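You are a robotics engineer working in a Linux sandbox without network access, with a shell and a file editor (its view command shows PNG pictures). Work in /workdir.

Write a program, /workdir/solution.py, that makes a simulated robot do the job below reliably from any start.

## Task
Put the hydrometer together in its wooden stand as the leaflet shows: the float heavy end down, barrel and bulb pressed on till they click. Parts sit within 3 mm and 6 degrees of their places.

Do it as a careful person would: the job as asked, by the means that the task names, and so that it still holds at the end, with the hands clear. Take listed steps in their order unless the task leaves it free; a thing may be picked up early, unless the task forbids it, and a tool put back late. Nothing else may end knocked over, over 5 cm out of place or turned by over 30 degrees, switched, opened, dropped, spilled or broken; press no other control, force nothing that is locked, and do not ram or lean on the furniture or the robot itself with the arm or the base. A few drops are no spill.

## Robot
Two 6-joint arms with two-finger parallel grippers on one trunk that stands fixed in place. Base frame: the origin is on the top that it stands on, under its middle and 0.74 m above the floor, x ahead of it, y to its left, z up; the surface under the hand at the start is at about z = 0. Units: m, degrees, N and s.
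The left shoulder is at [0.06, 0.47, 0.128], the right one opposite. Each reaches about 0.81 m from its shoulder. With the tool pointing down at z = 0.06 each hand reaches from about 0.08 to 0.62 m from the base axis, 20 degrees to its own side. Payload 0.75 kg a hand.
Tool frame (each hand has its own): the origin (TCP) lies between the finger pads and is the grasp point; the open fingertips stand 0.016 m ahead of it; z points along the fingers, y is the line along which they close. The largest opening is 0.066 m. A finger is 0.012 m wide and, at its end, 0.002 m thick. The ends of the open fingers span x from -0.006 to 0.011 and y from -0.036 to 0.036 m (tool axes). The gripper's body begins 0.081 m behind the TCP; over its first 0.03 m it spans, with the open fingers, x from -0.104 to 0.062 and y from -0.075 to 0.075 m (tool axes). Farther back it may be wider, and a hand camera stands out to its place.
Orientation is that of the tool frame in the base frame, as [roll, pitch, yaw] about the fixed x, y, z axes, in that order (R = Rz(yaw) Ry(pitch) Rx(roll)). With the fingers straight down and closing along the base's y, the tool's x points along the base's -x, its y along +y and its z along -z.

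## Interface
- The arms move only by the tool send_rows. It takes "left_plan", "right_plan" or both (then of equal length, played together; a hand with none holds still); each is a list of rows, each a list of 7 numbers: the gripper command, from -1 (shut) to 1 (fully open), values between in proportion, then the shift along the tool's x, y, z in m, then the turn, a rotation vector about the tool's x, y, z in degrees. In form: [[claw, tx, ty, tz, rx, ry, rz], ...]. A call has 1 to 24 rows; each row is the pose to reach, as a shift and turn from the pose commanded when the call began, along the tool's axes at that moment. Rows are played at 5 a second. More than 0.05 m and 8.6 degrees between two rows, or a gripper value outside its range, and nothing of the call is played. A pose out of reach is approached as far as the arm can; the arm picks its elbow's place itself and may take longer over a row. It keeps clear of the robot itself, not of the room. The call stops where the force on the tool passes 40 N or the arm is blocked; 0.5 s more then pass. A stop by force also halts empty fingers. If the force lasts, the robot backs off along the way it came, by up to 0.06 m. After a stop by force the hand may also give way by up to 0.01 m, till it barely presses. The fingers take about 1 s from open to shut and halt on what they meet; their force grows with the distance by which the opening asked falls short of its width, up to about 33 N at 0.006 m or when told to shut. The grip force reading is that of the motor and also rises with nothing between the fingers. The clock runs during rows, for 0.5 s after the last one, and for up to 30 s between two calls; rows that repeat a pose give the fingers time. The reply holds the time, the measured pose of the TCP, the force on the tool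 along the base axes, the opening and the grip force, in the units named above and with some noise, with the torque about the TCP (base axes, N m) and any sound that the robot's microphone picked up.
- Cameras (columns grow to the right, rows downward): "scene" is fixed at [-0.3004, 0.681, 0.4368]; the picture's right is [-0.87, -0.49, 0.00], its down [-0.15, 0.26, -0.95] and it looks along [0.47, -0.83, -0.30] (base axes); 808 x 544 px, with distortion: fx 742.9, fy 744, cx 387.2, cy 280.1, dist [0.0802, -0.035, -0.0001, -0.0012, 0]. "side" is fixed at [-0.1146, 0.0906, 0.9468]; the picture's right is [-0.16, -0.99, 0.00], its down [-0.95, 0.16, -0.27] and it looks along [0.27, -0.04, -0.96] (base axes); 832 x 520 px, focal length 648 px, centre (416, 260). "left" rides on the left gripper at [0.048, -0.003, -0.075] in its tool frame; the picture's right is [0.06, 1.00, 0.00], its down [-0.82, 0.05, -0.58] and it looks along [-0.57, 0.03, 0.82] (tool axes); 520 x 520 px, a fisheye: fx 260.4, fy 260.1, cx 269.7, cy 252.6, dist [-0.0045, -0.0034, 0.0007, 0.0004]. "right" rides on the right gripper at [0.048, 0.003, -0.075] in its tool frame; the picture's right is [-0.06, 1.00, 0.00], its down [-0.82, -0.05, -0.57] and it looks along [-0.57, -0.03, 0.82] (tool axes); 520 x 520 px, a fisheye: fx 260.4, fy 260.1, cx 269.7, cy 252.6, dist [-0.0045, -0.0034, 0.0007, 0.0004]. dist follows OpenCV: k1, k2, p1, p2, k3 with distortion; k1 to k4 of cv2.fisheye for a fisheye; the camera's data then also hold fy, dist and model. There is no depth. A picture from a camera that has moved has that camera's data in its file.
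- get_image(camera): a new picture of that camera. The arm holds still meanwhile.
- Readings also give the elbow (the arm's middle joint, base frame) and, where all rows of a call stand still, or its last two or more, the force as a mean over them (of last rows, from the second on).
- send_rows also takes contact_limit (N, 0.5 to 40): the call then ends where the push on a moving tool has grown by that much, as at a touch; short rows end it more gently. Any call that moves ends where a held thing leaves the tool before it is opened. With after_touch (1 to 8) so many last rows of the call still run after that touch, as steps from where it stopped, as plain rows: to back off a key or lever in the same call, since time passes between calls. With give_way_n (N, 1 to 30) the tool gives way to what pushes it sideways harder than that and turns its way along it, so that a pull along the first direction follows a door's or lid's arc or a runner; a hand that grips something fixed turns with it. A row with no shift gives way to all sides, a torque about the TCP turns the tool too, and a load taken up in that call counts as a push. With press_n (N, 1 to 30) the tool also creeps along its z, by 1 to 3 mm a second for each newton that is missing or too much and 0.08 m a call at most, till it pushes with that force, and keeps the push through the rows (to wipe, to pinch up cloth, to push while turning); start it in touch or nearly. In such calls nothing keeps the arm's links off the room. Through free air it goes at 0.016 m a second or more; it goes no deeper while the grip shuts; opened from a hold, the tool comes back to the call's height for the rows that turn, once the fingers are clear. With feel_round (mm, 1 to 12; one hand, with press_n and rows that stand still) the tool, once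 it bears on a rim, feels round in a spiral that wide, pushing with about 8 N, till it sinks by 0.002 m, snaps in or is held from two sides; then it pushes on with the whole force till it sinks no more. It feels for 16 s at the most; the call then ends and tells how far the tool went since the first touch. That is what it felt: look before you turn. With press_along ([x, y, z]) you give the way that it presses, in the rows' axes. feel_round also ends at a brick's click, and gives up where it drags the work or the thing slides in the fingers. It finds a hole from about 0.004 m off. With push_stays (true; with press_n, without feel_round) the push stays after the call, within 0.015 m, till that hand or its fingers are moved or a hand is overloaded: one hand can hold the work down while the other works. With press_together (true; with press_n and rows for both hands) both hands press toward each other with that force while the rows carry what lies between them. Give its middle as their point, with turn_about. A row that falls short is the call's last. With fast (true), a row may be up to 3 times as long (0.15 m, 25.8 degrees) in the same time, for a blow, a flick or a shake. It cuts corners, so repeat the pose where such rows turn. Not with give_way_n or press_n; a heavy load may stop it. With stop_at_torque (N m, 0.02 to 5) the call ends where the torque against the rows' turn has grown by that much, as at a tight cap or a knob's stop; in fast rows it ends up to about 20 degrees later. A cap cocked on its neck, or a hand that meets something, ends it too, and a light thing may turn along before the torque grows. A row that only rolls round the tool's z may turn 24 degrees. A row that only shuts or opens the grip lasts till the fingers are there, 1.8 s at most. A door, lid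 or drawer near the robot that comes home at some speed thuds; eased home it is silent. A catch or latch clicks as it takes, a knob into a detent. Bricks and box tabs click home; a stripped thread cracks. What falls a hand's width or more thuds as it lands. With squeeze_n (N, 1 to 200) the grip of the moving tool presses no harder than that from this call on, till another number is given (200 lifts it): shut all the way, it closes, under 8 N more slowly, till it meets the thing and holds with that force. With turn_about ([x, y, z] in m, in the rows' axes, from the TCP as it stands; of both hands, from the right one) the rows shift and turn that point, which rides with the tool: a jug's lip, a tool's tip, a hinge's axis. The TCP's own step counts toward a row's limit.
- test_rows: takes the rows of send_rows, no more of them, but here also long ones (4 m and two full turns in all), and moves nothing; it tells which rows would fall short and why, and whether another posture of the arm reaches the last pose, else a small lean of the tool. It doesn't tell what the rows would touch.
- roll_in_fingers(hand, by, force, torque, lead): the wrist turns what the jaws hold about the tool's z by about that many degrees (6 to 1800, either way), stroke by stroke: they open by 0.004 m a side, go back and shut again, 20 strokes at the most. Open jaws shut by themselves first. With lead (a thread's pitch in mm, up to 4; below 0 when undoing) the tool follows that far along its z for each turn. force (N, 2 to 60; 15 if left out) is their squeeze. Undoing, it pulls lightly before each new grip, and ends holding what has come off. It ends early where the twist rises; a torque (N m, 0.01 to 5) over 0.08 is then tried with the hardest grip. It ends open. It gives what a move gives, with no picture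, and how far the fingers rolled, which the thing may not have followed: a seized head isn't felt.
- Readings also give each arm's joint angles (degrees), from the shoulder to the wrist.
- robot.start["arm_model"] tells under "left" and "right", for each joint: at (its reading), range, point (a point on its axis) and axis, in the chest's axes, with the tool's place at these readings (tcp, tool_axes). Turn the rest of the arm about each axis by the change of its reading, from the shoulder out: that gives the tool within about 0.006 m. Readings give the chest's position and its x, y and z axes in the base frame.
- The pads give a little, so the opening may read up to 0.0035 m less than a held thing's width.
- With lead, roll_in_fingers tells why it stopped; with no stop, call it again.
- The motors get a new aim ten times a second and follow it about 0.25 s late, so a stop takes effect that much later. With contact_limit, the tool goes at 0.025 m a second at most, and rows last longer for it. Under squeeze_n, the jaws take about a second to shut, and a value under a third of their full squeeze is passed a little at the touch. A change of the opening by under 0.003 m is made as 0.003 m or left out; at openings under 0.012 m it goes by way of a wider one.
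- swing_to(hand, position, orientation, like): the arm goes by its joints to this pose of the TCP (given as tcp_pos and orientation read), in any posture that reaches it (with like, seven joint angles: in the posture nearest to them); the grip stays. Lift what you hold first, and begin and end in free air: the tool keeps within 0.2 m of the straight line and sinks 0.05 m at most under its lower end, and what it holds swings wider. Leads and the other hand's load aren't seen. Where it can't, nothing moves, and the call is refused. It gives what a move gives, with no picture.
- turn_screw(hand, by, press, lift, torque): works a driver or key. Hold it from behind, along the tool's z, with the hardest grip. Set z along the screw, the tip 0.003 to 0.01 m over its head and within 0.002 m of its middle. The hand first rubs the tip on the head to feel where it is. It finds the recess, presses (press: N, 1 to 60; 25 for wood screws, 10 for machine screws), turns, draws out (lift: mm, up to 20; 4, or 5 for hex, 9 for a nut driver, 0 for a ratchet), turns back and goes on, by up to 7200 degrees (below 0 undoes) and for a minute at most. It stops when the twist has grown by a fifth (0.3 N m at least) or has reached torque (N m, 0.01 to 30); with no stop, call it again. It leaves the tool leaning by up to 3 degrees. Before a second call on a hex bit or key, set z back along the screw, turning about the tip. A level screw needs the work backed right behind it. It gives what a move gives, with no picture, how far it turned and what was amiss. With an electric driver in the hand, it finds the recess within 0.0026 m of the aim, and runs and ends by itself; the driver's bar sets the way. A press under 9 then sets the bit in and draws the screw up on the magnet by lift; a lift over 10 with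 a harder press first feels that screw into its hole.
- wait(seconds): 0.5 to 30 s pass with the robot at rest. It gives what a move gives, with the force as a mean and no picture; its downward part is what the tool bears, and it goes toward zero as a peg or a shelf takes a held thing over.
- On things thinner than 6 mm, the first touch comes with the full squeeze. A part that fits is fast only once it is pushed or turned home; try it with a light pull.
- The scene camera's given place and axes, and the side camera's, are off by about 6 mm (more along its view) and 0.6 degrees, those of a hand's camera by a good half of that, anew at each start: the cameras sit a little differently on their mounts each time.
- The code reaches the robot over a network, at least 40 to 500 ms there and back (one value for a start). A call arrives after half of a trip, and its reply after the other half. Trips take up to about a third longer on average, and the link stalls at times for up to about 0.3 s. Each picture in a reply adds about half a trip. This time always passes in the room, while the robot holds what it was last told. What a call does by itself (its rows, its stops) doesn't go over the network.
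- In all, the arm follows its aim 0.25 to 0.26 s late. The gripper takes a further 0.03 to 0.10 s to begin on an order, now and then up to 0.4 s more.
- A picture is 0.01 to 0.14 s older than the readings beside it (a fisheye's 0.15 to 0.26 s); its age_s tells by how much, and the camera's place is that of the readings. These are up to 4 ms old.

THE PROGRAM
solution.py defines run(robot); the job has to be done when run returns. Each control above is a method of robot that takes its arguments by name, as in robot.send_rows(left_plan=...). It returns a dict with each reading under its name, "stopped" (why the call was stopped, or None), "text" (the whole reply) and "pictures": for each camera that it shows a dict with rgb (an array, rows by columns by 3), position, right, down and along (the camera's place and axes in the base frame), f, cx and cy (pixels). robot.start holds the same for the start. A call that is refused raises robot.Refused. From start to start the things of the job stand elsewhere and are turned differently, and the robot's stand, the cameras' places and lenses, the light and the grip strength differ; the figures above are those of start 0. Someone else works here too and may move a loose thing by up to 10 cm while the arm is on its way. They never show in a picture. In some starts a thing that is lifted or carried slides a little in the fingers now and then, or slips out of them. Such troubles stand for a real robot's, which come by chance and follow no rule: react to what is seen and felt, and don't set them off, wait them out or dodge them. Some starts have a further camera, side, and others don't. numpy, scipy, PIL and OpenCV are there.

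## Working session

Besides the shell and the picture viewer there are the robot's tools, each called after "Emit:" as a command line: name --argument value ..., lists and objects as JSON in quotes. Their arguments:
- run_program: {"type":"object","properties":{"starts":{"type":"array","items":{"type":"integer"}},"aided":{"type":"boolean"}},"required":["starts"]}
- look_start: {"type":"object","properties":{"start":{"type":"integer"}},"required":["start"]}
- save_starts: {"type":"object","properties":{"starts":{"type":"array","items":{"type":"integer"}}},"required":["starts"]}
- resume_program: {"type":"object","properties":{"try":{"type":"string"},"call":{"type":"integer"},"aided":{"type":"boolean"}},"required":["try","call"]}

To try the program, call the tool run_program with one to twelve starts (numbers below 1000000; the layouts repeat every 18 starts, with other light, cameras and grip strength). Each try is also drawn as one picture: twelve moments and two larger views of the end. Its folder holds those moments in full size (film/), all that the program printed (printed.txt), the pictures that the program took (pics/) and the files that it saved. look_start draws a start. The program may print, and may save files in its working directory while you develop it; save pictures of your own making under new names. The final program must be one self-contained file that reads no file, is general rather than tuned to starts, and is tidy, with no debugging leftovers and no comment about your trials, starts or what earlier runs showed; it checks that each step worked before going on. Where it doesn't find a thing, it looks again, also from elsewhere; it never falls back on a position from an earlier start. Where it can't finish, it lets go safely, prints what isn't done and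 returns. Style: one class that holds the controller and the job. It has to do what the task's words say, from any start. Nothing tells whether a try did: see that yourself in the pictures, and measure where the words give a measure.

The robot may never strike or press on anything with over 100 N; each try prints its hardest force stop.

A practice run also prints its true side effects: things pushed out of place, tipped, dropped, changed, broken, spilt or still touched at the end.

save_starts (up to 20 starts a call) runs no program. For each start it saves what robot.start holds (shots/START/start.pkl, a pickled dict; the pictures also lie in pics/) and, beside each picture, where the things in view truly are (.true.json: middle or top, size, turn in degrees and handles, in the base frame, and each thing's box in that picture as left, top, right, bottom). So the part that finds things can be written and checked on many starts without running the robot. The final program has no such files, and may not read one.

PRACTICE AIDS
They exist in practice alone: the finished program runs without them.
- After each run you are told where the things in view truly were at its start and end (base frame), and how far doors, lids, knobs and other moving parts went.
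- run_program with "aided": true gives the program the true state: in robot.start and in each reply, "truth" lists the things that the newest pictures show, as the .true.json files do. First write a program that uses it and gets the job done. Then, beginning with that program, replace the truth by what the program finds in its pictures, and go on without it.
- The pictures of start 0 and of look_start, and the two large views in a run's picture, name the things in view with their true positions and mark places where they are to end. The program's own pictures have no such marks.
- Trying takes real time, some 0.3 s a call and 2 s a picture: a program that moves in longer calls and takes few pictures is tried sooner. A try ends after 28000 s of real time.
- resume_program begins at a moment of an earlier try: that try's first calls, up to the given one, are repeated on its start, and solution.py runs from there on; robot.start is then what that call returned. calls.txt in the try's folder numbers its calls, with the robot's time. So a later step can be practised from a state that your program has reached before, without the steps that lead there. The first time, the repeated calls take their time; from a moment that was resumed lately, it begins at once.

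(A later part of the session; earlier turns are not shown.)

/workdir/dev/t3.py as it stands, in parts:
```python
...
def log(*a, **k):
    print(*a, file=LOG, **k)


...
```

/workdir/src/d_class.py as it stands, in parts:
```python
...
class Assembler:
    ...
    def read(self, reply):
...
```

```bash
cd /workdir/dev; cat > mv.py <<'EOF'
"""mv.py RUN...: things that were found elsewhere, and in-hand slides"""
import glob,re,sys,numpy as np
for run in sys.argv[1:]:
  for f in sorted(glob.glob('/workdir/runs/%03d_*/log.txt'%int(run))):
    s=open(f).read(); last={}; out=[]
    for m in re.finditer(r'grip (\w+) .*?\[([^\]]*)\]\n',s):
        p=np.array(m.group(2).split(),float); n=m.group(1)
        if n in last and np.linalg.norm(p-last[n])>20: out.append('%s moved %.0f z%.0f'%(n,np.linalg.norm(p-last[n]),p[2]))
        last[n]=p
    out+=re.findall(r'!! call \d+ t \S+ (?!None)(.{0,50})',s)+re.findall(r"'(thud|pop)",s)+re.findall(r'TROUBLE (.*) c\d',s)
    if out: print(f[14:26],out[:8])
EOF
python mv.py 21 22 23 27 28 29 30 43; grep -B8 -A12 "left the tool" ../runs/032_start169/log.txt | cut -c1-170
```

```text
021_start0/l ['the barrel does not go in', 'the barrel does not go in', 'the barrel does not go in']
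023_start127 ['the left arm cannot reach that far', 'the left arm cannot reach that far', 'the left arm cannot reach that far', 'the left arm cannot reach that far', 'the left arm cannot reach that far', 'the left arm cannot reach that far', 'the left arm cannot reach that far', 'the left arm cannot reach that far']
023_start129 ['collar moved 412 z176', 'the collar is not seen in its place']
023_start130 ['the left arm cannot reach that far', 'the left arm cannot reach that far', 'the left arm cannot reach that far', 'the left arm cannot reach that far', 'the left arm cannot reach that far', 'the left arm cannot reach that far', 'the left arm cannot reach that far', 'the left arm cannot reach that far']
023_start131 ['the bulb does not go in', 'the bulb does not go in', 'the bulb does not go in', 'the bulb does not go in', 'the bulb does not go in', 'the bulb does not go in', 'the bulb does not go in', 'the bulb does not go in']
023_start132 ['the left arm cannot reach that far', 'the left arm cannot reach that far', 'the left arm cannot reach that far', 'the left arm cannot reach that far', 'the left arm cannot reach that far', 'the left arm cannot reach that far', 'the left arm cannot reach that far', 'the left arm cannot reach that far']
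023_start133 ['thud', 'the bulb does not go in', 'the bulb does not go in']
023_start134 ['no camera can be brought there']
023_start136 ['the left arm was held up', 'the left arm was held up', 'the left arm was held up', 'the left arm was held up', 'the left arm was held up', 'the left arm was held up', 'the left arm was held up', 'the left arm was held up']
023_start137 ['the bulb does not go in', 'the bulb does not go in', 'the bulb does not go in', 'the bulb does not go in']
023_start138 ['there is no free way for the left arm', 'there is no free way for the left arm', 'there is no free way for the left arm', 'there is no free way for the left arm']
023_start139 ['the bulb does not go in', 'the bulb does not go in']
029_start141 ['the bulb is not seen in the fingers']
030_start151 ['collar moved 56 z1', 'collar moved 22 z1']
030_start159 ['collar moved 100 z-0', 'the collar has moved']
030_start161 ['the right arm cannot reach that far']
030_start163 ['collar moved 21 z4', 'collar moved 29 z-0']
043_start177 ['the hydrometer leans in its stand', 'the hydrometer leans in its stand', 'the hydrometer leans in its stand']
043_start179 ['bulb moved 204 z0']
043_start182 ['collar moved 175 z0', 'collar moved 301 z0', 'collar moved 42 z0', 'collar moved 95 z0', 'collar moved 67 z0', 'collar moved 30 z0', 'collar moved 42 z0', 'collar moved 30 z0']
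043_start183 ['the collar is not seen in the fingers', 'the collar is not seen in the fingers']
043_start186 ['collar moved 67 z1']
  > slide_down right nozzle c62 t115
  > confirm right nozzle c71 t127
    L16 c72 r sta+ lr+ sr+ noz+0.94/0 col+0.79/0 bul+0.90/0
> pick barrel c72 t127
  grip barrel () right c2.5 lean 45 az -168 open 43 at [  77.9 -282.4    8.4]
  L17 c75 r sr+ bar+0.91/1
  L18 c77 r sr+ bar+0.92/0
  L19 c80 r sr+ bar+0.93/0
  !! call 83 t 143.5 stopped in row 8 (right hand): the held thing left the tool; the commanded pose is now the measured one []
  TROUBLE the right arm was held up c83
> recover  c83 t144
> pick barrel c86 t148
  > find barrel c86 t148
    L20 c90 r sr+ bar+0.16/0
  grip barrel () right c2.4 lean 40 az -163 open 43 at [  74.7 -285.1    8.3]
  L21 c93 r sr+ bar+0.88/2
  L22 c95 r sr+ bar+0.88/2
  L23 c98 r sr+ bar+0.91/2
  L24 c102 r sr+ bar+0.93/1 err [ 1.4 -0.2  1.1] tilt 0.8/1.0 htilt 0.6/0.0
> insert right barrel c102 t168
  > enter right barrel c102 t168
```

```bash
cd /workdir; ls; wc -l src/*
```

```text
backups
dev
pics
runs
shots
solution.py
src
start0
v
  159 src/a_geometry.py
  180 src/b_shapes.py
  176 src/c_vision.py
  569 src/d_class.py
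  499 src/e_job.py
    4 src/f_run.py
 1587 total
```

```bash
cd /workdir; cat src/a_geometry.py src/b_shapes.py
```

```text
"""Assembles the hydrometer in its stand: nozzle, barrel, collar, float, bulb.

The hand cameras are the only source of places. Outlines of simple models are fitted to each picture, and one
Kalman filter holds the poses of all things together with the errors of the arms and of the camera mounts.
Lengths are in metres and angles in radians, except in the shape tables, which are in millimetres.
"""
import itertools
from functools import partial
from types import SimpleNamespace as Record

import cv2
import numpy as np
from scipy.spatial.transform import Rotation

MM, DEG = 1e-3, np.pi / 180
X, Y, Z = 0, 1, 2


# ---------------------------------------------------------------- rigid frames (all take stacks of frames)

def frame(rotation, place=(0, 0, 0)):
    rotation, place = np.asarray(rotation), np.asarray(place)
    result = np.zeros(np.broadcast_shapes(rotation.shape[:-2], place.shape[:-1]) + (4, 4))
    result[..., :3, :3], result[..., :3, 3], result[..., 3, 3] = rotation, place, 1
    return result


def shift(x, y, z):
    return frame(np.eye(3), np.stack(np.broadcast_arrays(x, y, z), -1))


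def turn(axis, angle):
    result = np.tile(np.eye(4), np.shape(angle) + (1, 1))
    i, j = (axis + 1) % 3, (axis + 2) % 3
    result[..., i, i] = result[..., j, j] = np.cos(angle)
    result[..., j, i], result[..., i, j] = np.sin(angle), -np.sin(angle)
    return result


def twist(step):
    """The frame reached by a shift and a rotation vector."""
    step = np.array(step, float)
    rotation = Rotation.from_rotvec(step[..., 3:].reshape(-1, 3)).as_matrix()
    return frame(rotation.reshape(step.shape[:-1] + (3, 3)), step[..., :3])


def untwist(pose):
    rotation = Rotation.from_matrix(pose[..., :3, :3].reshape(-1, 3, 3)).as_rotvec()
    return np.concatenate([pose[..., :3, 3], rotation.reshape(pose.shape[:-2] + (3,))], -1)


def inverse(pose):
    back = pose[..., :3, :3].swapaxes(-1, -2)
    return frame(back, -(back @ pose[..., :3, 3:])[..., 0])


def apply(pose, points):
    return points @ pose[..., :3, :3].swapaxes(-1, -2) + pose[..., None, :3, 3]


def length(vectors):
    return np.sqrt((vectors * vectors).sum(-1))


def unit(vectors):
    return vectors / (length(vectors)[..., None] + 1e-12)


def swung(pose, direction):
    """A frame's axes after the least turn that lays its z axis along a direction."""
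    return Rotation.align_vectors([direction], [pose[:3, Z]])[0].as_matrix() @ pose[:3, :3]


def spread(*sizes):
    """Six sizes of a small motion, from three in millimetres and three in degrees."""
    return np.array(sizes) * [MM, MM, MM, DEG, DEG, DEG]


def pointing(azimuth, lean):
    """Tool axes with the fingers leaning from straight down toward an azimuth, the camera on the low side."""
    return turn(Z, azimuth) @ turn(Y, np.pi - lean)


# ---------------------------------------------------------------- the arms

SIDE = {'left': 1, 'right': -1}
UPPER_ARM, ELBOW_OFFSET, FOREARM, HAND = .3, .05955, .3, .1998
OPENING, PAD_GIVE = .066, .06 * MM
STIFFNESS = np.array([130, 220, 260, 55, 150, 30])
FRICTION = np.array([.15, .6, .4, .25, .25, .15]) * DEG
OFFSET, PLAY, BASE, LINKS, MOUNT = slice(0, 6), slice(6, 12), slice(12, 18), slice(18, 21), slice(21, 27)
ARM_DOUBT = np.r_[np.array([1, 1, 1, 2, 2.5, 3.5]) * DEG, np.array([.08, .08, .1, .15, .15, .15]) * DEG,
                  spread(5, 4, 4, .4, .4, 0), np.ones(3) * MM, spread(3.5, 3.5, 3.5, .25, .25, .25)]
NO_ERROR = np.zeros(len(ARM_DOUBT))


def joint_frames(hand, angles, error=NO_ERROR):
    """Frames of the waist, shoulder, elbow, forearm roll, wrist pitch and tool."""
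    q = np.moveaxis(angles + error[..., OFFSET] + error[..., PLAY], -1, 0)
    upper, fore, last = np.moveaxis(error[..., LINKS], -1, 0)
    waist = shift(.06, .47 * SIDE[hand], .128) @ twist(error[..., BASE]) @ turn(Z, q[0])
    shoulder = waist @ turn(Y, q[1])
    elbow = shoulder @ shift(ELBOW_OFFSET, 0, UPPER_ARM + upper) @ turn(Y, q[2])
    roll = elbow @ shift(0, 0, FOREARM + fore) @ turn(Z, q[3])
    pitch = roll @ turn(Y, q[4])
    return waist, shoulder, elbow, roll, pitch, pitch @ turn(Z, q[5]) @ shift(0, 0, HAND + last)


def tool_frame(hand, angles, error=NO_ERROR):
    return joint_frames(hand, angles, error)[-1]


def jacobian(hand, angles):
    """Motion of the tool, in base axes, for a turn of each joint."""
    frames = joint_frames(hand, angles)
    axes = np.array([pose[:3, axis] for pose, axis in zip(frames, (Z, Y, Y, Z, Y, Z))])
    levers = frames[-1][:3, 3] - np.array([pose[:3, 3] for pose in frames])
    return np.c_[np.cross(axes, levers), axes].T


def ideal_angles(hand, tool):
    wrist = tool[..., :3, 3] - HAND * tool[..., :3, Z] - [.06, .47 * SIDE[hand], .128]
    upper, crook = np.hypot(UPPER_ARM, ELBOW_OFFSET), np.arctan2(ELBOW_OFFSET, UPPER_ARM)
    bend = np.arccos(np.clip((length(wrist) ** 2 - upper ** 2 - FOREARM ** 2) / (2 * upper * FOREARM), -1, 1))
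    waist = np.arctan2(wrist[..., Y], wrist[..., X])
    shoulder = (np.arctan2(length(wrist[..., :2]), wrist[..., Z]) - crook
                - np.arctan2(FOREARM * np.sin(bend), upper + FOREARM * np.cos(bend)))
    rest = turn(Y, -shoulder - bend - crook) @ turn(Z, -waist) @ tool
    return np.stack([waist, shoulder, bend + crook, np.arctan2(rest[..., 1, 2], rest[..., 0, 2]),
                     np.arccos(np.clip(rest[..., 2, 2], -1, 1)), np.arctan2(rest[..., 2, 1], -rest[..., 2, 0])], -1)


def joint_room(hand, angles):
    """How far the joint nearest to the end of its useful range is from it."""
    q = angles * [-SIDE[hand], 1, 1, 1, 1, 1]
    low, high = np.array([[-25, -60, 22, -150, 15, -170], [75.5, 68, 165, 150, 123, 170]]) * DEG
    return np.minimum(q - low, high - q).min(-1)


def along(start, end, count):
    return np.linspace(start, end, count) * MM


def finger_balls(opening):
    """Balls (x, y, z, radius) on the skin of both fingers, in tool axes."""
    cuts = np.array([[-1.5, 8.5, 2, 16.5], [-4.5, 10, 5.5, 8], [-7.5, 11.5, 9, 0], [-12, 14, 14, -12],
                     [-16, 17, 20, -25], [-22, 30, 30, -40], [-28, 38, 42, -55], [-32, 40, 44, -70]]) * MM
    return np.array([(x, side * (opening / 2 + y), z, 1.5 * MM) for low, high, thick, z in cuts
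                     for x in (low, (low + high) / 2, high) for y in (0, thick) for side in (-1, 1)])


HAND_BALLS = np.concatenate([
    along((-22, -68, -94, 20), (-22, 68, -94, 20), 7), along((15, -68, -94, 20), (15, 68, -94, 20), 7),
    along((50, 0, -80, 22), (45, 0, -105, 22), 2), along((0, 0, -130, 48), (0, 0, -215, 48), 4),
    along((-55, 0, -140, 35), (-100, 0, -125, 40), 3)])
FOREARM_BALLS = np.r_[along((0, 0, 40, 45), (0, 0, 290, 38), 7), along((0, -35, -10, 45), (0, 35, -10, 45), 2)]
UPPER_ARM_BALLS = along((0, 0, 150, 35), (0, 0, 300, 40), 3)
FINGER_OUTLINE = np.array([[16.62, 19.6, -25], [7.91, 2.12, 17.27], [8.33, .17, 16.36], [-1.46, .01, 16.05],
                           [-21.12, 5.41, -39]]) * MM


# ---------------------------------------------------------------- shapes of the things

OTHER, TABLE, WOOD, WHITE, DARK, RED, YELLOW, BLUE, GLASS, GREEN, OCHRE, PLAIN = range(12)
AROUND = np.arange(36) * 10 * DEG


def circle(radius, x=0):
    return np.c_[np.cos(AROUND) * radius + x, np.sin(AROUND) * radius]


def polygon(corners, x=0):
    corners = np.array(corners, float)
    steps = np.arange(0, 1, len(corners) / len(AROUND))[:len(AROUND) // len(corners), None]
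    return np.concatenate([a + (b - a) * steps for a, b in zip(corners, np.roll(corners, -1, 0))]) + [x, 0]


def loft(*rings):
    """A closed surface through rings (outline, height, paint up to the next ring): up the outside, then inward."""
    points, paints = [], []
    for (outline, height, paint), (next_outline, next_height, _) in zip(rings, rings[1:]):
        a, b = np.c_[outline, np.full(len(AROUND), height)], np.c_[next_outline, np.full(len(AROUND), next_height)]
        count = int(length(b - a).min() // 16) + 1
        points += list(np.linspace(a, b, count + 1)[:-1])
        paints += [paint] * count
    return Record(points=np.array(points + [b]) * MM, paints=np.array(paints))


def lathe(*profile, x=0):
    return loft(*[(circle(radius, x), height, paint) for radius, height, paint in profile])


def block(width, depth, low, high, paint, x=0, hole=0):
    """Only the top has a dependable colour; the sides may be lit or in shade."""
    edge = polygon(np.array([(1, -1), (1, 1), (-1, 1), (-1, -1)]) * (width / 2, depth / 2), x)
    rings = [(edge, low, PLAIN), (edge, high, paint), (np.roll(circle(hole, x), 4, 0), high, PLAIN)]
    return loft(*rings, *[(circle(0, x), high - .01, PLAIN)] * bool(hole))


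def box(width, depth, low, high, x=0, y=0):
    return Record(pose=shift(x * MM, y * MM, (low + high) / 2 * MM), round=False,
                  half=np.array([width, depth, high - low]) / 2 * MM)


def drum(radius, low, high, x=0, y=0):
    return Record(pose=shift(x * MM, y * MM, (low + high) / 2 * MM), round=True,
                  half=np.array([radius, (high - low) / 2]) * MM)


def placed(pose, solids):
    return [Record(pose=pose @ solid.pose, round=solid.round, half=solid.half) for solid in solids]


def distance(solids, points):
    """Signed distance of points from the nearest of the solids."""
    nearest = np.full(points.shape[:-1], np.inf, np.float32)
    for solid in solids:
        back = inverse(solid.pose).astype(np.float32)
        x, y, z = np.abs(back[:3, :3] @ points.reshape(-1, 3).T.astype(np.float32) + back[:3, 3:])
        beyond = np.array([np.hypot(x, y), z] if solid.round else [x, y, z]) - solid.half[:, None].astype(np.float32)
        away = np.sqrt((np.maximum(beyond, 0) ** 2).sum(0)) + np.minimum(beyond.max(0), 0)
        nearest = np.minimum(nearest, away.reshape(nearest.shape))
    return nearest


def squashed(shape, direction, factor):
    """A soft thing as it looks between the fingers."""
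    meshes = [Record(points=mesh.points + (factor - 1) * (mesh.points @ direction)[..., None] * direction,
                     paints=mesh.paints) for mesh in shape.meshes]
    return Record(**{**vars(shape), 'meshes': meshes})


HEXAGON = polygon(circle(23.1)[::6])
LINES = [ring for z in (81, 91, 101) for ring in ((13.4, z - .6, BLUE), (13.4, z + .6, GLASS))]
BALL = [(25 * np.cos(a), 45 + 27 * np.sin(a), RED) for a in np.arange(-20, 91, 10) * DEG]
STEM = (7, 50, PLAIN), (2.9, 56.5, GREEN), (2.9, 69.3, PLAIN), (2.9, 82.3, RED), (2.9, 95, PLAIN), (0, 95, PLAIN)
WHOLE_FLOAT = lathe((0, 0, PLAIN), (6.8, 4, DARK), (7, 15, PLAIN), *STEM)
SHEET_SLOPE = 62 * DEG
SHEET = block(420, 300, -2, 0, WHITE)
SHEET_POSE = turn(X, SHEET_SLOPE) @ shift(0, .15, 0)
ON_SHEET = apply(turn(X, SHEET_SLOPE), np.array([(x, y, 0) for x in along(-198, 198, 8) for y in along(12, 150, 3)]))
OFF_SHEET = np.r_[along((-198, -12, 0), (198, -12, 0), 8), along((225, 0, 0), (225, 60, 0), 3),
                  along((-225, 0, 0), (-225, 60, 0), 3)]
MODELS = {
    'stand': Record(paint=WOOD, meshes=[block(120, 70, 0, 8, WOOD), block(60, 60, 8, 45, WOOD, hole=5.85)],
                    solids=[box(120, 70, 0, 8), box(60, 60, 0, 45)]),
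    'short rack': Record(paint=WHITE, meshes=[block(170, 80, 0, 8, WHITE)],
                         solids=[box(170, 80, 0, 8), box(40, 40, 0, 46, 45), box(40, 40, 0, 46, -45)]),
    'long rack': Record(paint=WHITE, meshes=[block(240, 80, 0, 8, WHITE)],
                        solids=[box(240, 80, 0, 8), box(40, 40, 0, 41, 85), box(40, 40, 0, 41, -85)]),
    'leaflet': Record(paint=WHITE, solids=placed(SHEET_POSE, [box(460, 320, -40, 10)]) + [box(450, 110, 0, 170, y=150)],
                      meshes=[Record(points=apply(SHEET_POSE, SHEET.points), paints=SHEET.paints)]),
    'nozzle': Record(paint=DARK, solids=[drum(5.5, 0, 35), drum(16, 35, 47), drum(10, 47, 59)], meshes=[lathe(
        (0, 0, DARK), (2.5, 0, DARK), (5.45, 14.5, DARK), (5.45, 35, DARK), (16, 35, DARK), (16, 47, DARK),
        (10, 47, DARK), (10, 56.3, DARK), (8, 59, DARK), (0, 59, DARK))]),
    'barrel': Record(paint=BLUE, solids=[drum(13.5, 0, 135)], meshes=[lathe(
        (0, 0, GLASS), (13.3, 0, GLASS), *LINES, (13.5, 108.7, BLUE), (13.5, 113.5, GLASS), (13.3, 116, GLASS),
        (11.3, 120.5, GLASS), (11.3, 135, GLASS), (0, 135, GLASS))]),
    'collar': Record(paint=YELLOW, solids=[drum(21, 0, 14)], meshes=[loft(
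        (circle(14.2), 0, YELLOW), (HEXAGON, 0, OCHRE), (HEXAGON, 14, YELLOW), (circle(14.2), 14, OCHRE),
        (circle(14.2), 0, OCHRE))]),
    'float': Record(paint=RED, solids=[drum(7, 0, 54), drum(3, 54, 95)],
                    meshes=[lathe((0, 0, PLAIN), (7, 4, PLAIN), *STEM)]),
    'bulb': Record(paint=RED, solids=[drum(15.5, 0, 25), drum(23, 25, 70)], meshes=[lathe(
        (0, 0, RED), (15.4, 0, RED), (15.5, 16, RED), (16.5, 20, RED), (19.5, 25, RED), (22.3, 31, RED), *BALL)]),
}
for number, shape in enumerate(MODELS.values()):
    shape.label = 16 * (number + 1)
FIXTURES = ('stand', 'long rack', 'short rack')
PARTS = ('nozzle', 'barrel', 'collar', 'float', 'bulb')
MAST = ([drum(50, 0, 55), drum(45, 0, 105), box(240, 300, 540, 800, -130)]
        + placed(shift(0, 0, .09) @ turn(Y, -14 * DEG), [drum(26, 0, 560)]))
ARM_FEET = [solid for y in (470, -470) for solid in (drum(106, 0, 82, 60, y), drum(62, 0, 170, 60, y),
                                                     box(130, 100, 0, 70, -75, y))]
ROOM = [box(3000, 3000, -200, 0), box(3000, 200, 0, 2000, y=700), box(3000, 200, 0, 2000, y=-700),
        box(200, 3000, 0, 2000, x=740), box(200, 3000, 0, 2000, x=-420)]
HEADROOM = box(3000, 3000, 0, 150)
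WORKPLACE = np.array([[-.08, -.46], [.46, .46]])


# ---------------------------------------------------------------- how each thing may be found lying about

def rest(tilt=0, height=0, turns=1, period=360, wobble=0, spin=0):
    """An attitude on a level surface, and the headings at which to try it."""
    pose = shift(0, 0, height * MM) @ turn(Y, tilt * DEG) @ turn(Z, spin * DEG)
    return Record(poses=turn(Z, np.arange(turns) * period / turns * DEG) @ pose, wobble=wobble)


def sign(mark, area, *rests):
    """The middle and the area (mm, square mm) of the patch of paint that gives a thing away."""
    return Record(mark=np.array([mark]) * MM, area=area * MM ** 2, rests=rests)


SIGNS = {
    'stand': sign((0, 0, 22), 9000, rest(turns=6, period=180)),
    'short rack': sign((0, 0, 12), 14000, rest(turns=6, period=180)),
    'long rack': sign((0, 0, 10), 19000, rest(turns=6, period=180)),
    'nozzle': sign((0, 0, 40), 900, rest(wobble=1), rest(69, 2.3, 10, wobble=8), rest(95, 20, 10, wobble=10)),
    'barrel': sign((0, 0, 110), 130, rest(wobble=1.5), rest(90, 13.4, 12, wobble=1.5)),
    'collar': sign((0, 0, 7), 1000, rest(0, 0, 2, 60, 1), rest(17, 6.5, 6, wobble=7), rest(17, 6.5, 6, wobble=7, spin=30)),
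    'float': sign((0, 0, 89), 40, rest(wobble=2), rest(90, 7, 12, wobble=3)),
    'bulb': sign((0, 0, 40), 2500, rest(78, 15.5, 10, wobble=3), rest(wobble=1)),
}


# ---------------------------------------------------------------- how each part is taken and where it goes

PAD = np.array([2.5, 0, 10]) * MM


def step(host, entry, release, seat, width, grips, lift, leans, squeeze):
    """Heights on the host at which the part's foot enters, is let go or pressed, and sits, and how it is gripped.

    The leans are the least, the best and the greatest angle between the fingers and the part's downward axis.
    """
    grips = [Record(height=height * MM, pad=shift(PAD[X], 0, depth * MM)) for height, depth in grips]
    return Record(host=host, entry=entry * MM, release=release * MM, seat=seat * MM, width=width * MM, grips=grips,
                  lift=lift * MM, leans=np.array(leans) * DEG, squeeze=squeeze)


STEPS = {
    'nozzle': step('stand', 45, 13, 10, 32, [(43, 10)], 30, (0, 25, 100), 8),
    'barrel': step('nozzle', 59, 57, 47, 22.6, [(129, 11)], 55, (0, 20, 100), 200),
    'collar': step('barrel', 135, 62, 0, 42, [(9, 11), (11, 11)], 30, (0, 30, 100), 3),
    'float': step('barrel', 135, 59, 12, 6, [(88, 10)], 45, (0, 25, 100), 15),
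    'bulb': step('barrel', 135, 130, 120, 50, [(46, 8), (46, 12)], 35, (25, 45, 125), 200),
}
SNAPPING, ROLLING = ('barrel', 'bulb'), ('collar', 'bulb')
SQUASHED_BELOW = {'nozzle': 1, 'collar': 1, 'bulb': .9}
RACKS = {'barrel': 'short rack', 'float': 'long rack'}
SLIDE, ROLL, WOBBLE = spread(5, .5, 5, 1, 10, 1), spread(3, .5, 3, 8, 10, 8), spread(.4, .4, .3, 1.5, 1.5, 0)
PECKS = np.array([(0, 0), (0, 0), (1, 0), (-1, 0), (0, 0), (0, .7), (0, -.7), (1.8, 0), (-1.8, 0), (0, 0)]) * MM
HOOK_TILT, HOOK_SLANT = 25 * DEG, 60 * DEG
HOOK_LINE = shift(0, 0, .7 * MM) @ turn(Y, HOOK_SLANT)
HOOK_STARTS = HOOK_LINE @ shift(0, 0, np.array([30, 16]) * MM) @ turn(Y, HOOK_TILT - HOOK_SLANT)
HOOK_ENDS = [shift(x * MM, 0, z * MM) @ turn(Y, tilt * DEG)
             for x, z, tilt in ((-2.5, -2.5, 18), (-2, -4, 11), (-1, -6, 5), (0, -8.5, 0))]
AWKWARD, UPRIGHT = 9, 2 * MM
FLOAT_DRIFT = np.array([-.6, -.4, 0]) * MM
```

```bash
cd /workdir; cat src/c_vision.py
```

```text
# ---------------------------------------------------------------- pictures

TABLE_COLOUR = np.array([103., 120., 106.])
CONTRAST = np.zeros((PLAIN + 1, 3), np.float32)
CONTRAST[[WOOD, WHITE, DARK, RED]] = (1, -.5, -.2), (.5, -.4, .5), (-.2, -.4, -.2), (1, -1, 0)
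CONTRAST[[YELLOW, OCHRE, BLUE, GREEN]] = (.6, .1, -.5), (.1, -.1, -.7), (-.7, -.4, .5), (-.6, .2, -.4)
UNSEEN = 255
EDGE_BIAS, THROUGH_GLASS = .5, 2.5


def camera_frame(picture):
    left, _, right = np.linalg.svd(np.array([picture['right'], picture['down'], picture['along']]).T)
    return frame(left @ right, picture['position'])


def lens_radius(picture, angle):
    square = np.minimum(angle * angle, 2)
    k = picture['dist']
    return angle * (1 + square * (k[0] + square * (k[1] + square * (k[2] + square * k[3]))))


def project(picture, points):
    radius = length(points[..., :2]) + 1e-12
    scale = lens_radius(picture, np.arctan2(radius, points[..., Z])) / radius
    return points[..., :2] * scale[..., None] * (picture['f'], picture['fy']) + (picture['cx'], picture['cy'])


def sight_lines(picture, pixels):
    flat = (pixels - np.array([picture['cx'], picture['cy']])) / (picture['f'], picture['fy'])
    angle = radius = length(flat)[..., None] + 1e-9
    for _ in range(3):
        angle = angle + radius - lens_radius(picture, angle)
    return np.concatenate([flat / radius * np.sin(angle), np.cos(angle)], -1)


def lookup(labels, pixels):
    column, row = np.moveaxis(np.rint(pixels).astype(int), -1, 0)
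    height, width = labels.shape
    inside = (column > 1) & (row > 1) & (column < width - 2) & (row < height - 2)
    return np.where(inside, labels[row * inside, column * inside], UNSEEN)


def paints_of(image):
    """The paint that each pixel shows, in an image balanced to the colour of the table."""
    smooth = cv2.GaussianBlur(image, (0, 0), .9) + 1
    red, blue = np.log(smooth[..., 0] / smooth[..., 1]), np.log(smooth[..., 2] / smooth[..., 1])
    paints = np.full(red.shape, OTHER, np.uint8)
    paints[(red + blue < -.14) & (red < -.04) & (blue > -.3)] = TABLE
    paints[(red + blue >= -.14) & (red > -.09) & (red < .12) & (blue < .1) & (smooth[..., 1] > 85)] = WHITE
    paints[(red > .14) & (blue < -.22)] = WOOD
    paints[(red > .05) & (blue < -.4 - .7 * red)] = YELLOW
    paints[(red > .55) & (blue > -.4)] = RED
    paints[(blue > .15) & (red < -.1)] = BLUE
    paints[(red < -.4) & (blue < -.15)] = GREEN
    paints[smooth.max(-1) < 52] = DARK
    return paints


def facets(mesh, pose):
    """Corners, centres and visibility of a mesh's facets, in camera axes."""
    this = apply(pose, mesh.points)
    following = np.roll(this, -1, 1)
    centres = (this[:-1] + this[1:] + following[:-1] + following[1:]) / 4
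    facing = (np.cross(following[:-1] - this[1:], following[1:] - this[:-1]) * centres).sum(-1) < 0
    return this, following, centres, facing


def drawing(picture, shape, pose):
    """Pixel corners, distances and labels of the facets that face the camera."""
    corners, depths, labels = [], [], []
    for mesh in shape.meshes:
        this, _, centres, facing = facets(mesh, pose)
        facing &= unit(centres)[..., Z] > .3
        a = np.rint(project(picture, this) * 16).astype(np.int32)
        b = np.roll(a, -1, 1)
        corners.append(np.stack([a[:-1], b[:-1], b[1:], a[1:]], 2)[facing])
        beneath = shape.paint in (WOOD, WHITE) and mesh is shape.meshes[0]
        depths.append(length(centres)[facing] + beneath)
        labels.append(shape.label + mesh.paints[np.nonzero(facing)[0]])
    return [np.concatenate(column) for column in (corners, depths, labels)]


def render(hidden, drawings):
    corners, depths, labels = (np.concatenate(column) for column in zip(*drawings))
    canvas = np.zeros(hidden.shape, np.uint8)
    order = np.argsort(-depths)
    for quad, value in zip(corners[order], labels[order].tolist()):
        cv2.fillConvexPoly(canvas, quad, value, cv2.LINE_8, 4)
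    canvas[hidden] = UNSEEN
    return canvas


def edge_points(picture, pose, starts, ends, inner, paints):
    """Points spaced along edges given in camera axes, with the outward normal of each in the picture."""
    span = length(project(picture, ends) - project(picture, starts)) / 3
    counts = np.where(span > .02, np.clip(np.ceil(span), 1, 40), 0).astype(int)
    edge = np.repeat(np.arange(len(counts)), counts)
    share = (np.arange(len(edge)) - np.repeat(np.cumsum(counts) - counts, counts) + .5) / counts[edge]
    points = starts[edge] + (ends - starts)[edge] * share[:, None]
    pixels = project(picture, points)
    normals = unit(project(picture, points + (ends - starts)[edge] * .01) - pixels)[:, ::-1] * (1, -1)
    inward = project(picture, points + (inner[edge] - points) * .01) - pixels
    normals *= -np.sign((inward * normals).sum(1))[:, None]
    return Record(points=apply(inverse(pose), points), pixels=pixels, normals=normals, paints=paints[edge],
                  weights=np.minimum(span[edge] / counts[edge], 1))


def outline(picture, shape, pose):
    """Points on a thing's silhouette and on the borders between its paints."""
    edges = []
    for mesh in shape.meshes:
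        this, following, centres, facing = facets(mesh, pose)
        paints = np.broadcast_to(mesh.paints[:, None], facing.shape)
        shown = np.pad(paints * facing, ((1, 1), (0, 0)))
        below, above = ((shown[1:-1] != beside) & (beside != BLUE) for beside in (shown[:-2], shown[2:]))
        for border, starts, ends in ((below, this[:-1], following[:-1]), (above, this[1:], following[1:]),
                                     (~np.roll(facing, 1, 1), this[:-1], this[1:]),
                                     (~np.roll(facing, -1, 1), following[:-1], following[1:])):
            border = border & facing & (paints != PLAIN)
            edges.append((starts[border], ends[border], centres[border], paints[border]))
    return edge_points(picture, pose, *(np.concatenate(column) for column in zip(*edges)))


def subset(edges, chosen):
    return Record(**{key: value[chosen] for key, value in vars(edges).items()})


def finger_corners(opening):
    return np.array([(FINGER_OUTLINE + (0, opening / 2, 0)) * (1, side, 1) for side in (-1, 1)])


def finger_outline(picture, pose, opening):
    corners = apply(pose, finger_corners(opening))
    inner = np.repeat(corners[:, [0, 2, 4]].mean(1), 4, 0)
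    return edge_points(picture, pose, corners[:, :-1].reshape(-1, 3), corners[:, 1:].reshape(-1, 3), inner,
                       np.full(8, DARK))


def finger_mask(picture, pose, opening):
    height, width = picture['rgb'].shape[:2]
    mask = np.zeros((height, width), np.uint8)
    for corners, far in zip(apply(pose, finger_corners(opening)), (-1000, 1000)):
        line = project(picture, np.linspace(corners[:-1], corners[1:], 8, axis=1).reshape(-1, 3))
        foot = line[-1] + 300 * unit(line[-1] - line[-2])
        shape = np.r_[[(far, line[0, 1] - 8), line[0] - (0, 8)], line[2:], [foot, (far, foot[1])]]
        cv2.fillPoly(mask, [np.rint(shape).astype(np.int32)], 1)
    mask[int(.86 * height):] = 1
    return cv2.dilate(mask, np.ones((5, 5))) > 0


def find_edges(image, pixels, normals, paints, reach):
    """Offset along each normal of the nearest clear step from the given paint to anything else, and its strength."""
    steps = np.arange(-reach - 2.5, reach + 2.6, .5)
    across = normals[:, None, None, ::-1] * (1, -1) * np.array([-1, 0, 1])[:, None]
    spots = (pixels[:, None, None] + normals[:, None, None] * steps[:, None, None] + across).astype(np.float32)
    spots = spots.reshape(len(pixels), -1, 2)
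    colours = cv2.remap(image, spots[..., 0], spots[..., 1], cv2.INTER_LINEAR, borderMode=cv2.BORDER_REPLICATE)
    profile = colours.reshape(len(pixels), len(steps), 3, 3).mean(2)
    change = (profile[:, :-4] + profile[:, 1:-3] - profile[:, 3:-1] - profile[:, 4:]) / 2
    slope = (change * CONTRAST[paints][:, None]).sum(-1)
    slope = np.where(np.isin(paints, (YELLOW, OCHRE))[:, None], np.abs(slope), slope)
    slope = np.where(paints[:, None] == GLASS, np.minimum(length(change), 7 + .05 * length(change)), slope)
    before, at, after, steps = slope[:, :-2], slope[:, 1:-1], slope[:, 2:], steps[3:-3]
    peaks = (at >= before) & (at > after)
    best = np.argmax(peaks * np.minimum(at, 25 + .1 * at) * np.exp(-.5 * (steps / reach) ** 2), 1)
    before, at, after, peaks = (values[np.arange(len(best)), best] for values in (before, at, after, peaks))
    return steps[best] + peaks * .25 * (before - after) / np.minimum(before - 2 * at + after, -1e-6), at * peaks


def pixel_slopes(picture, pose, points):
    """Pixels of a thing's points, and how they move when the thing moves along and about its own axes."""
    pixels = project(picture, apply(pose, points))
    moved = project(picture, apply(pose @ twist(np.eye(6) * 1e-6), points))
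    return pixels, np.moveaxis(moved - pixels, 0, -1) * 1e6
```

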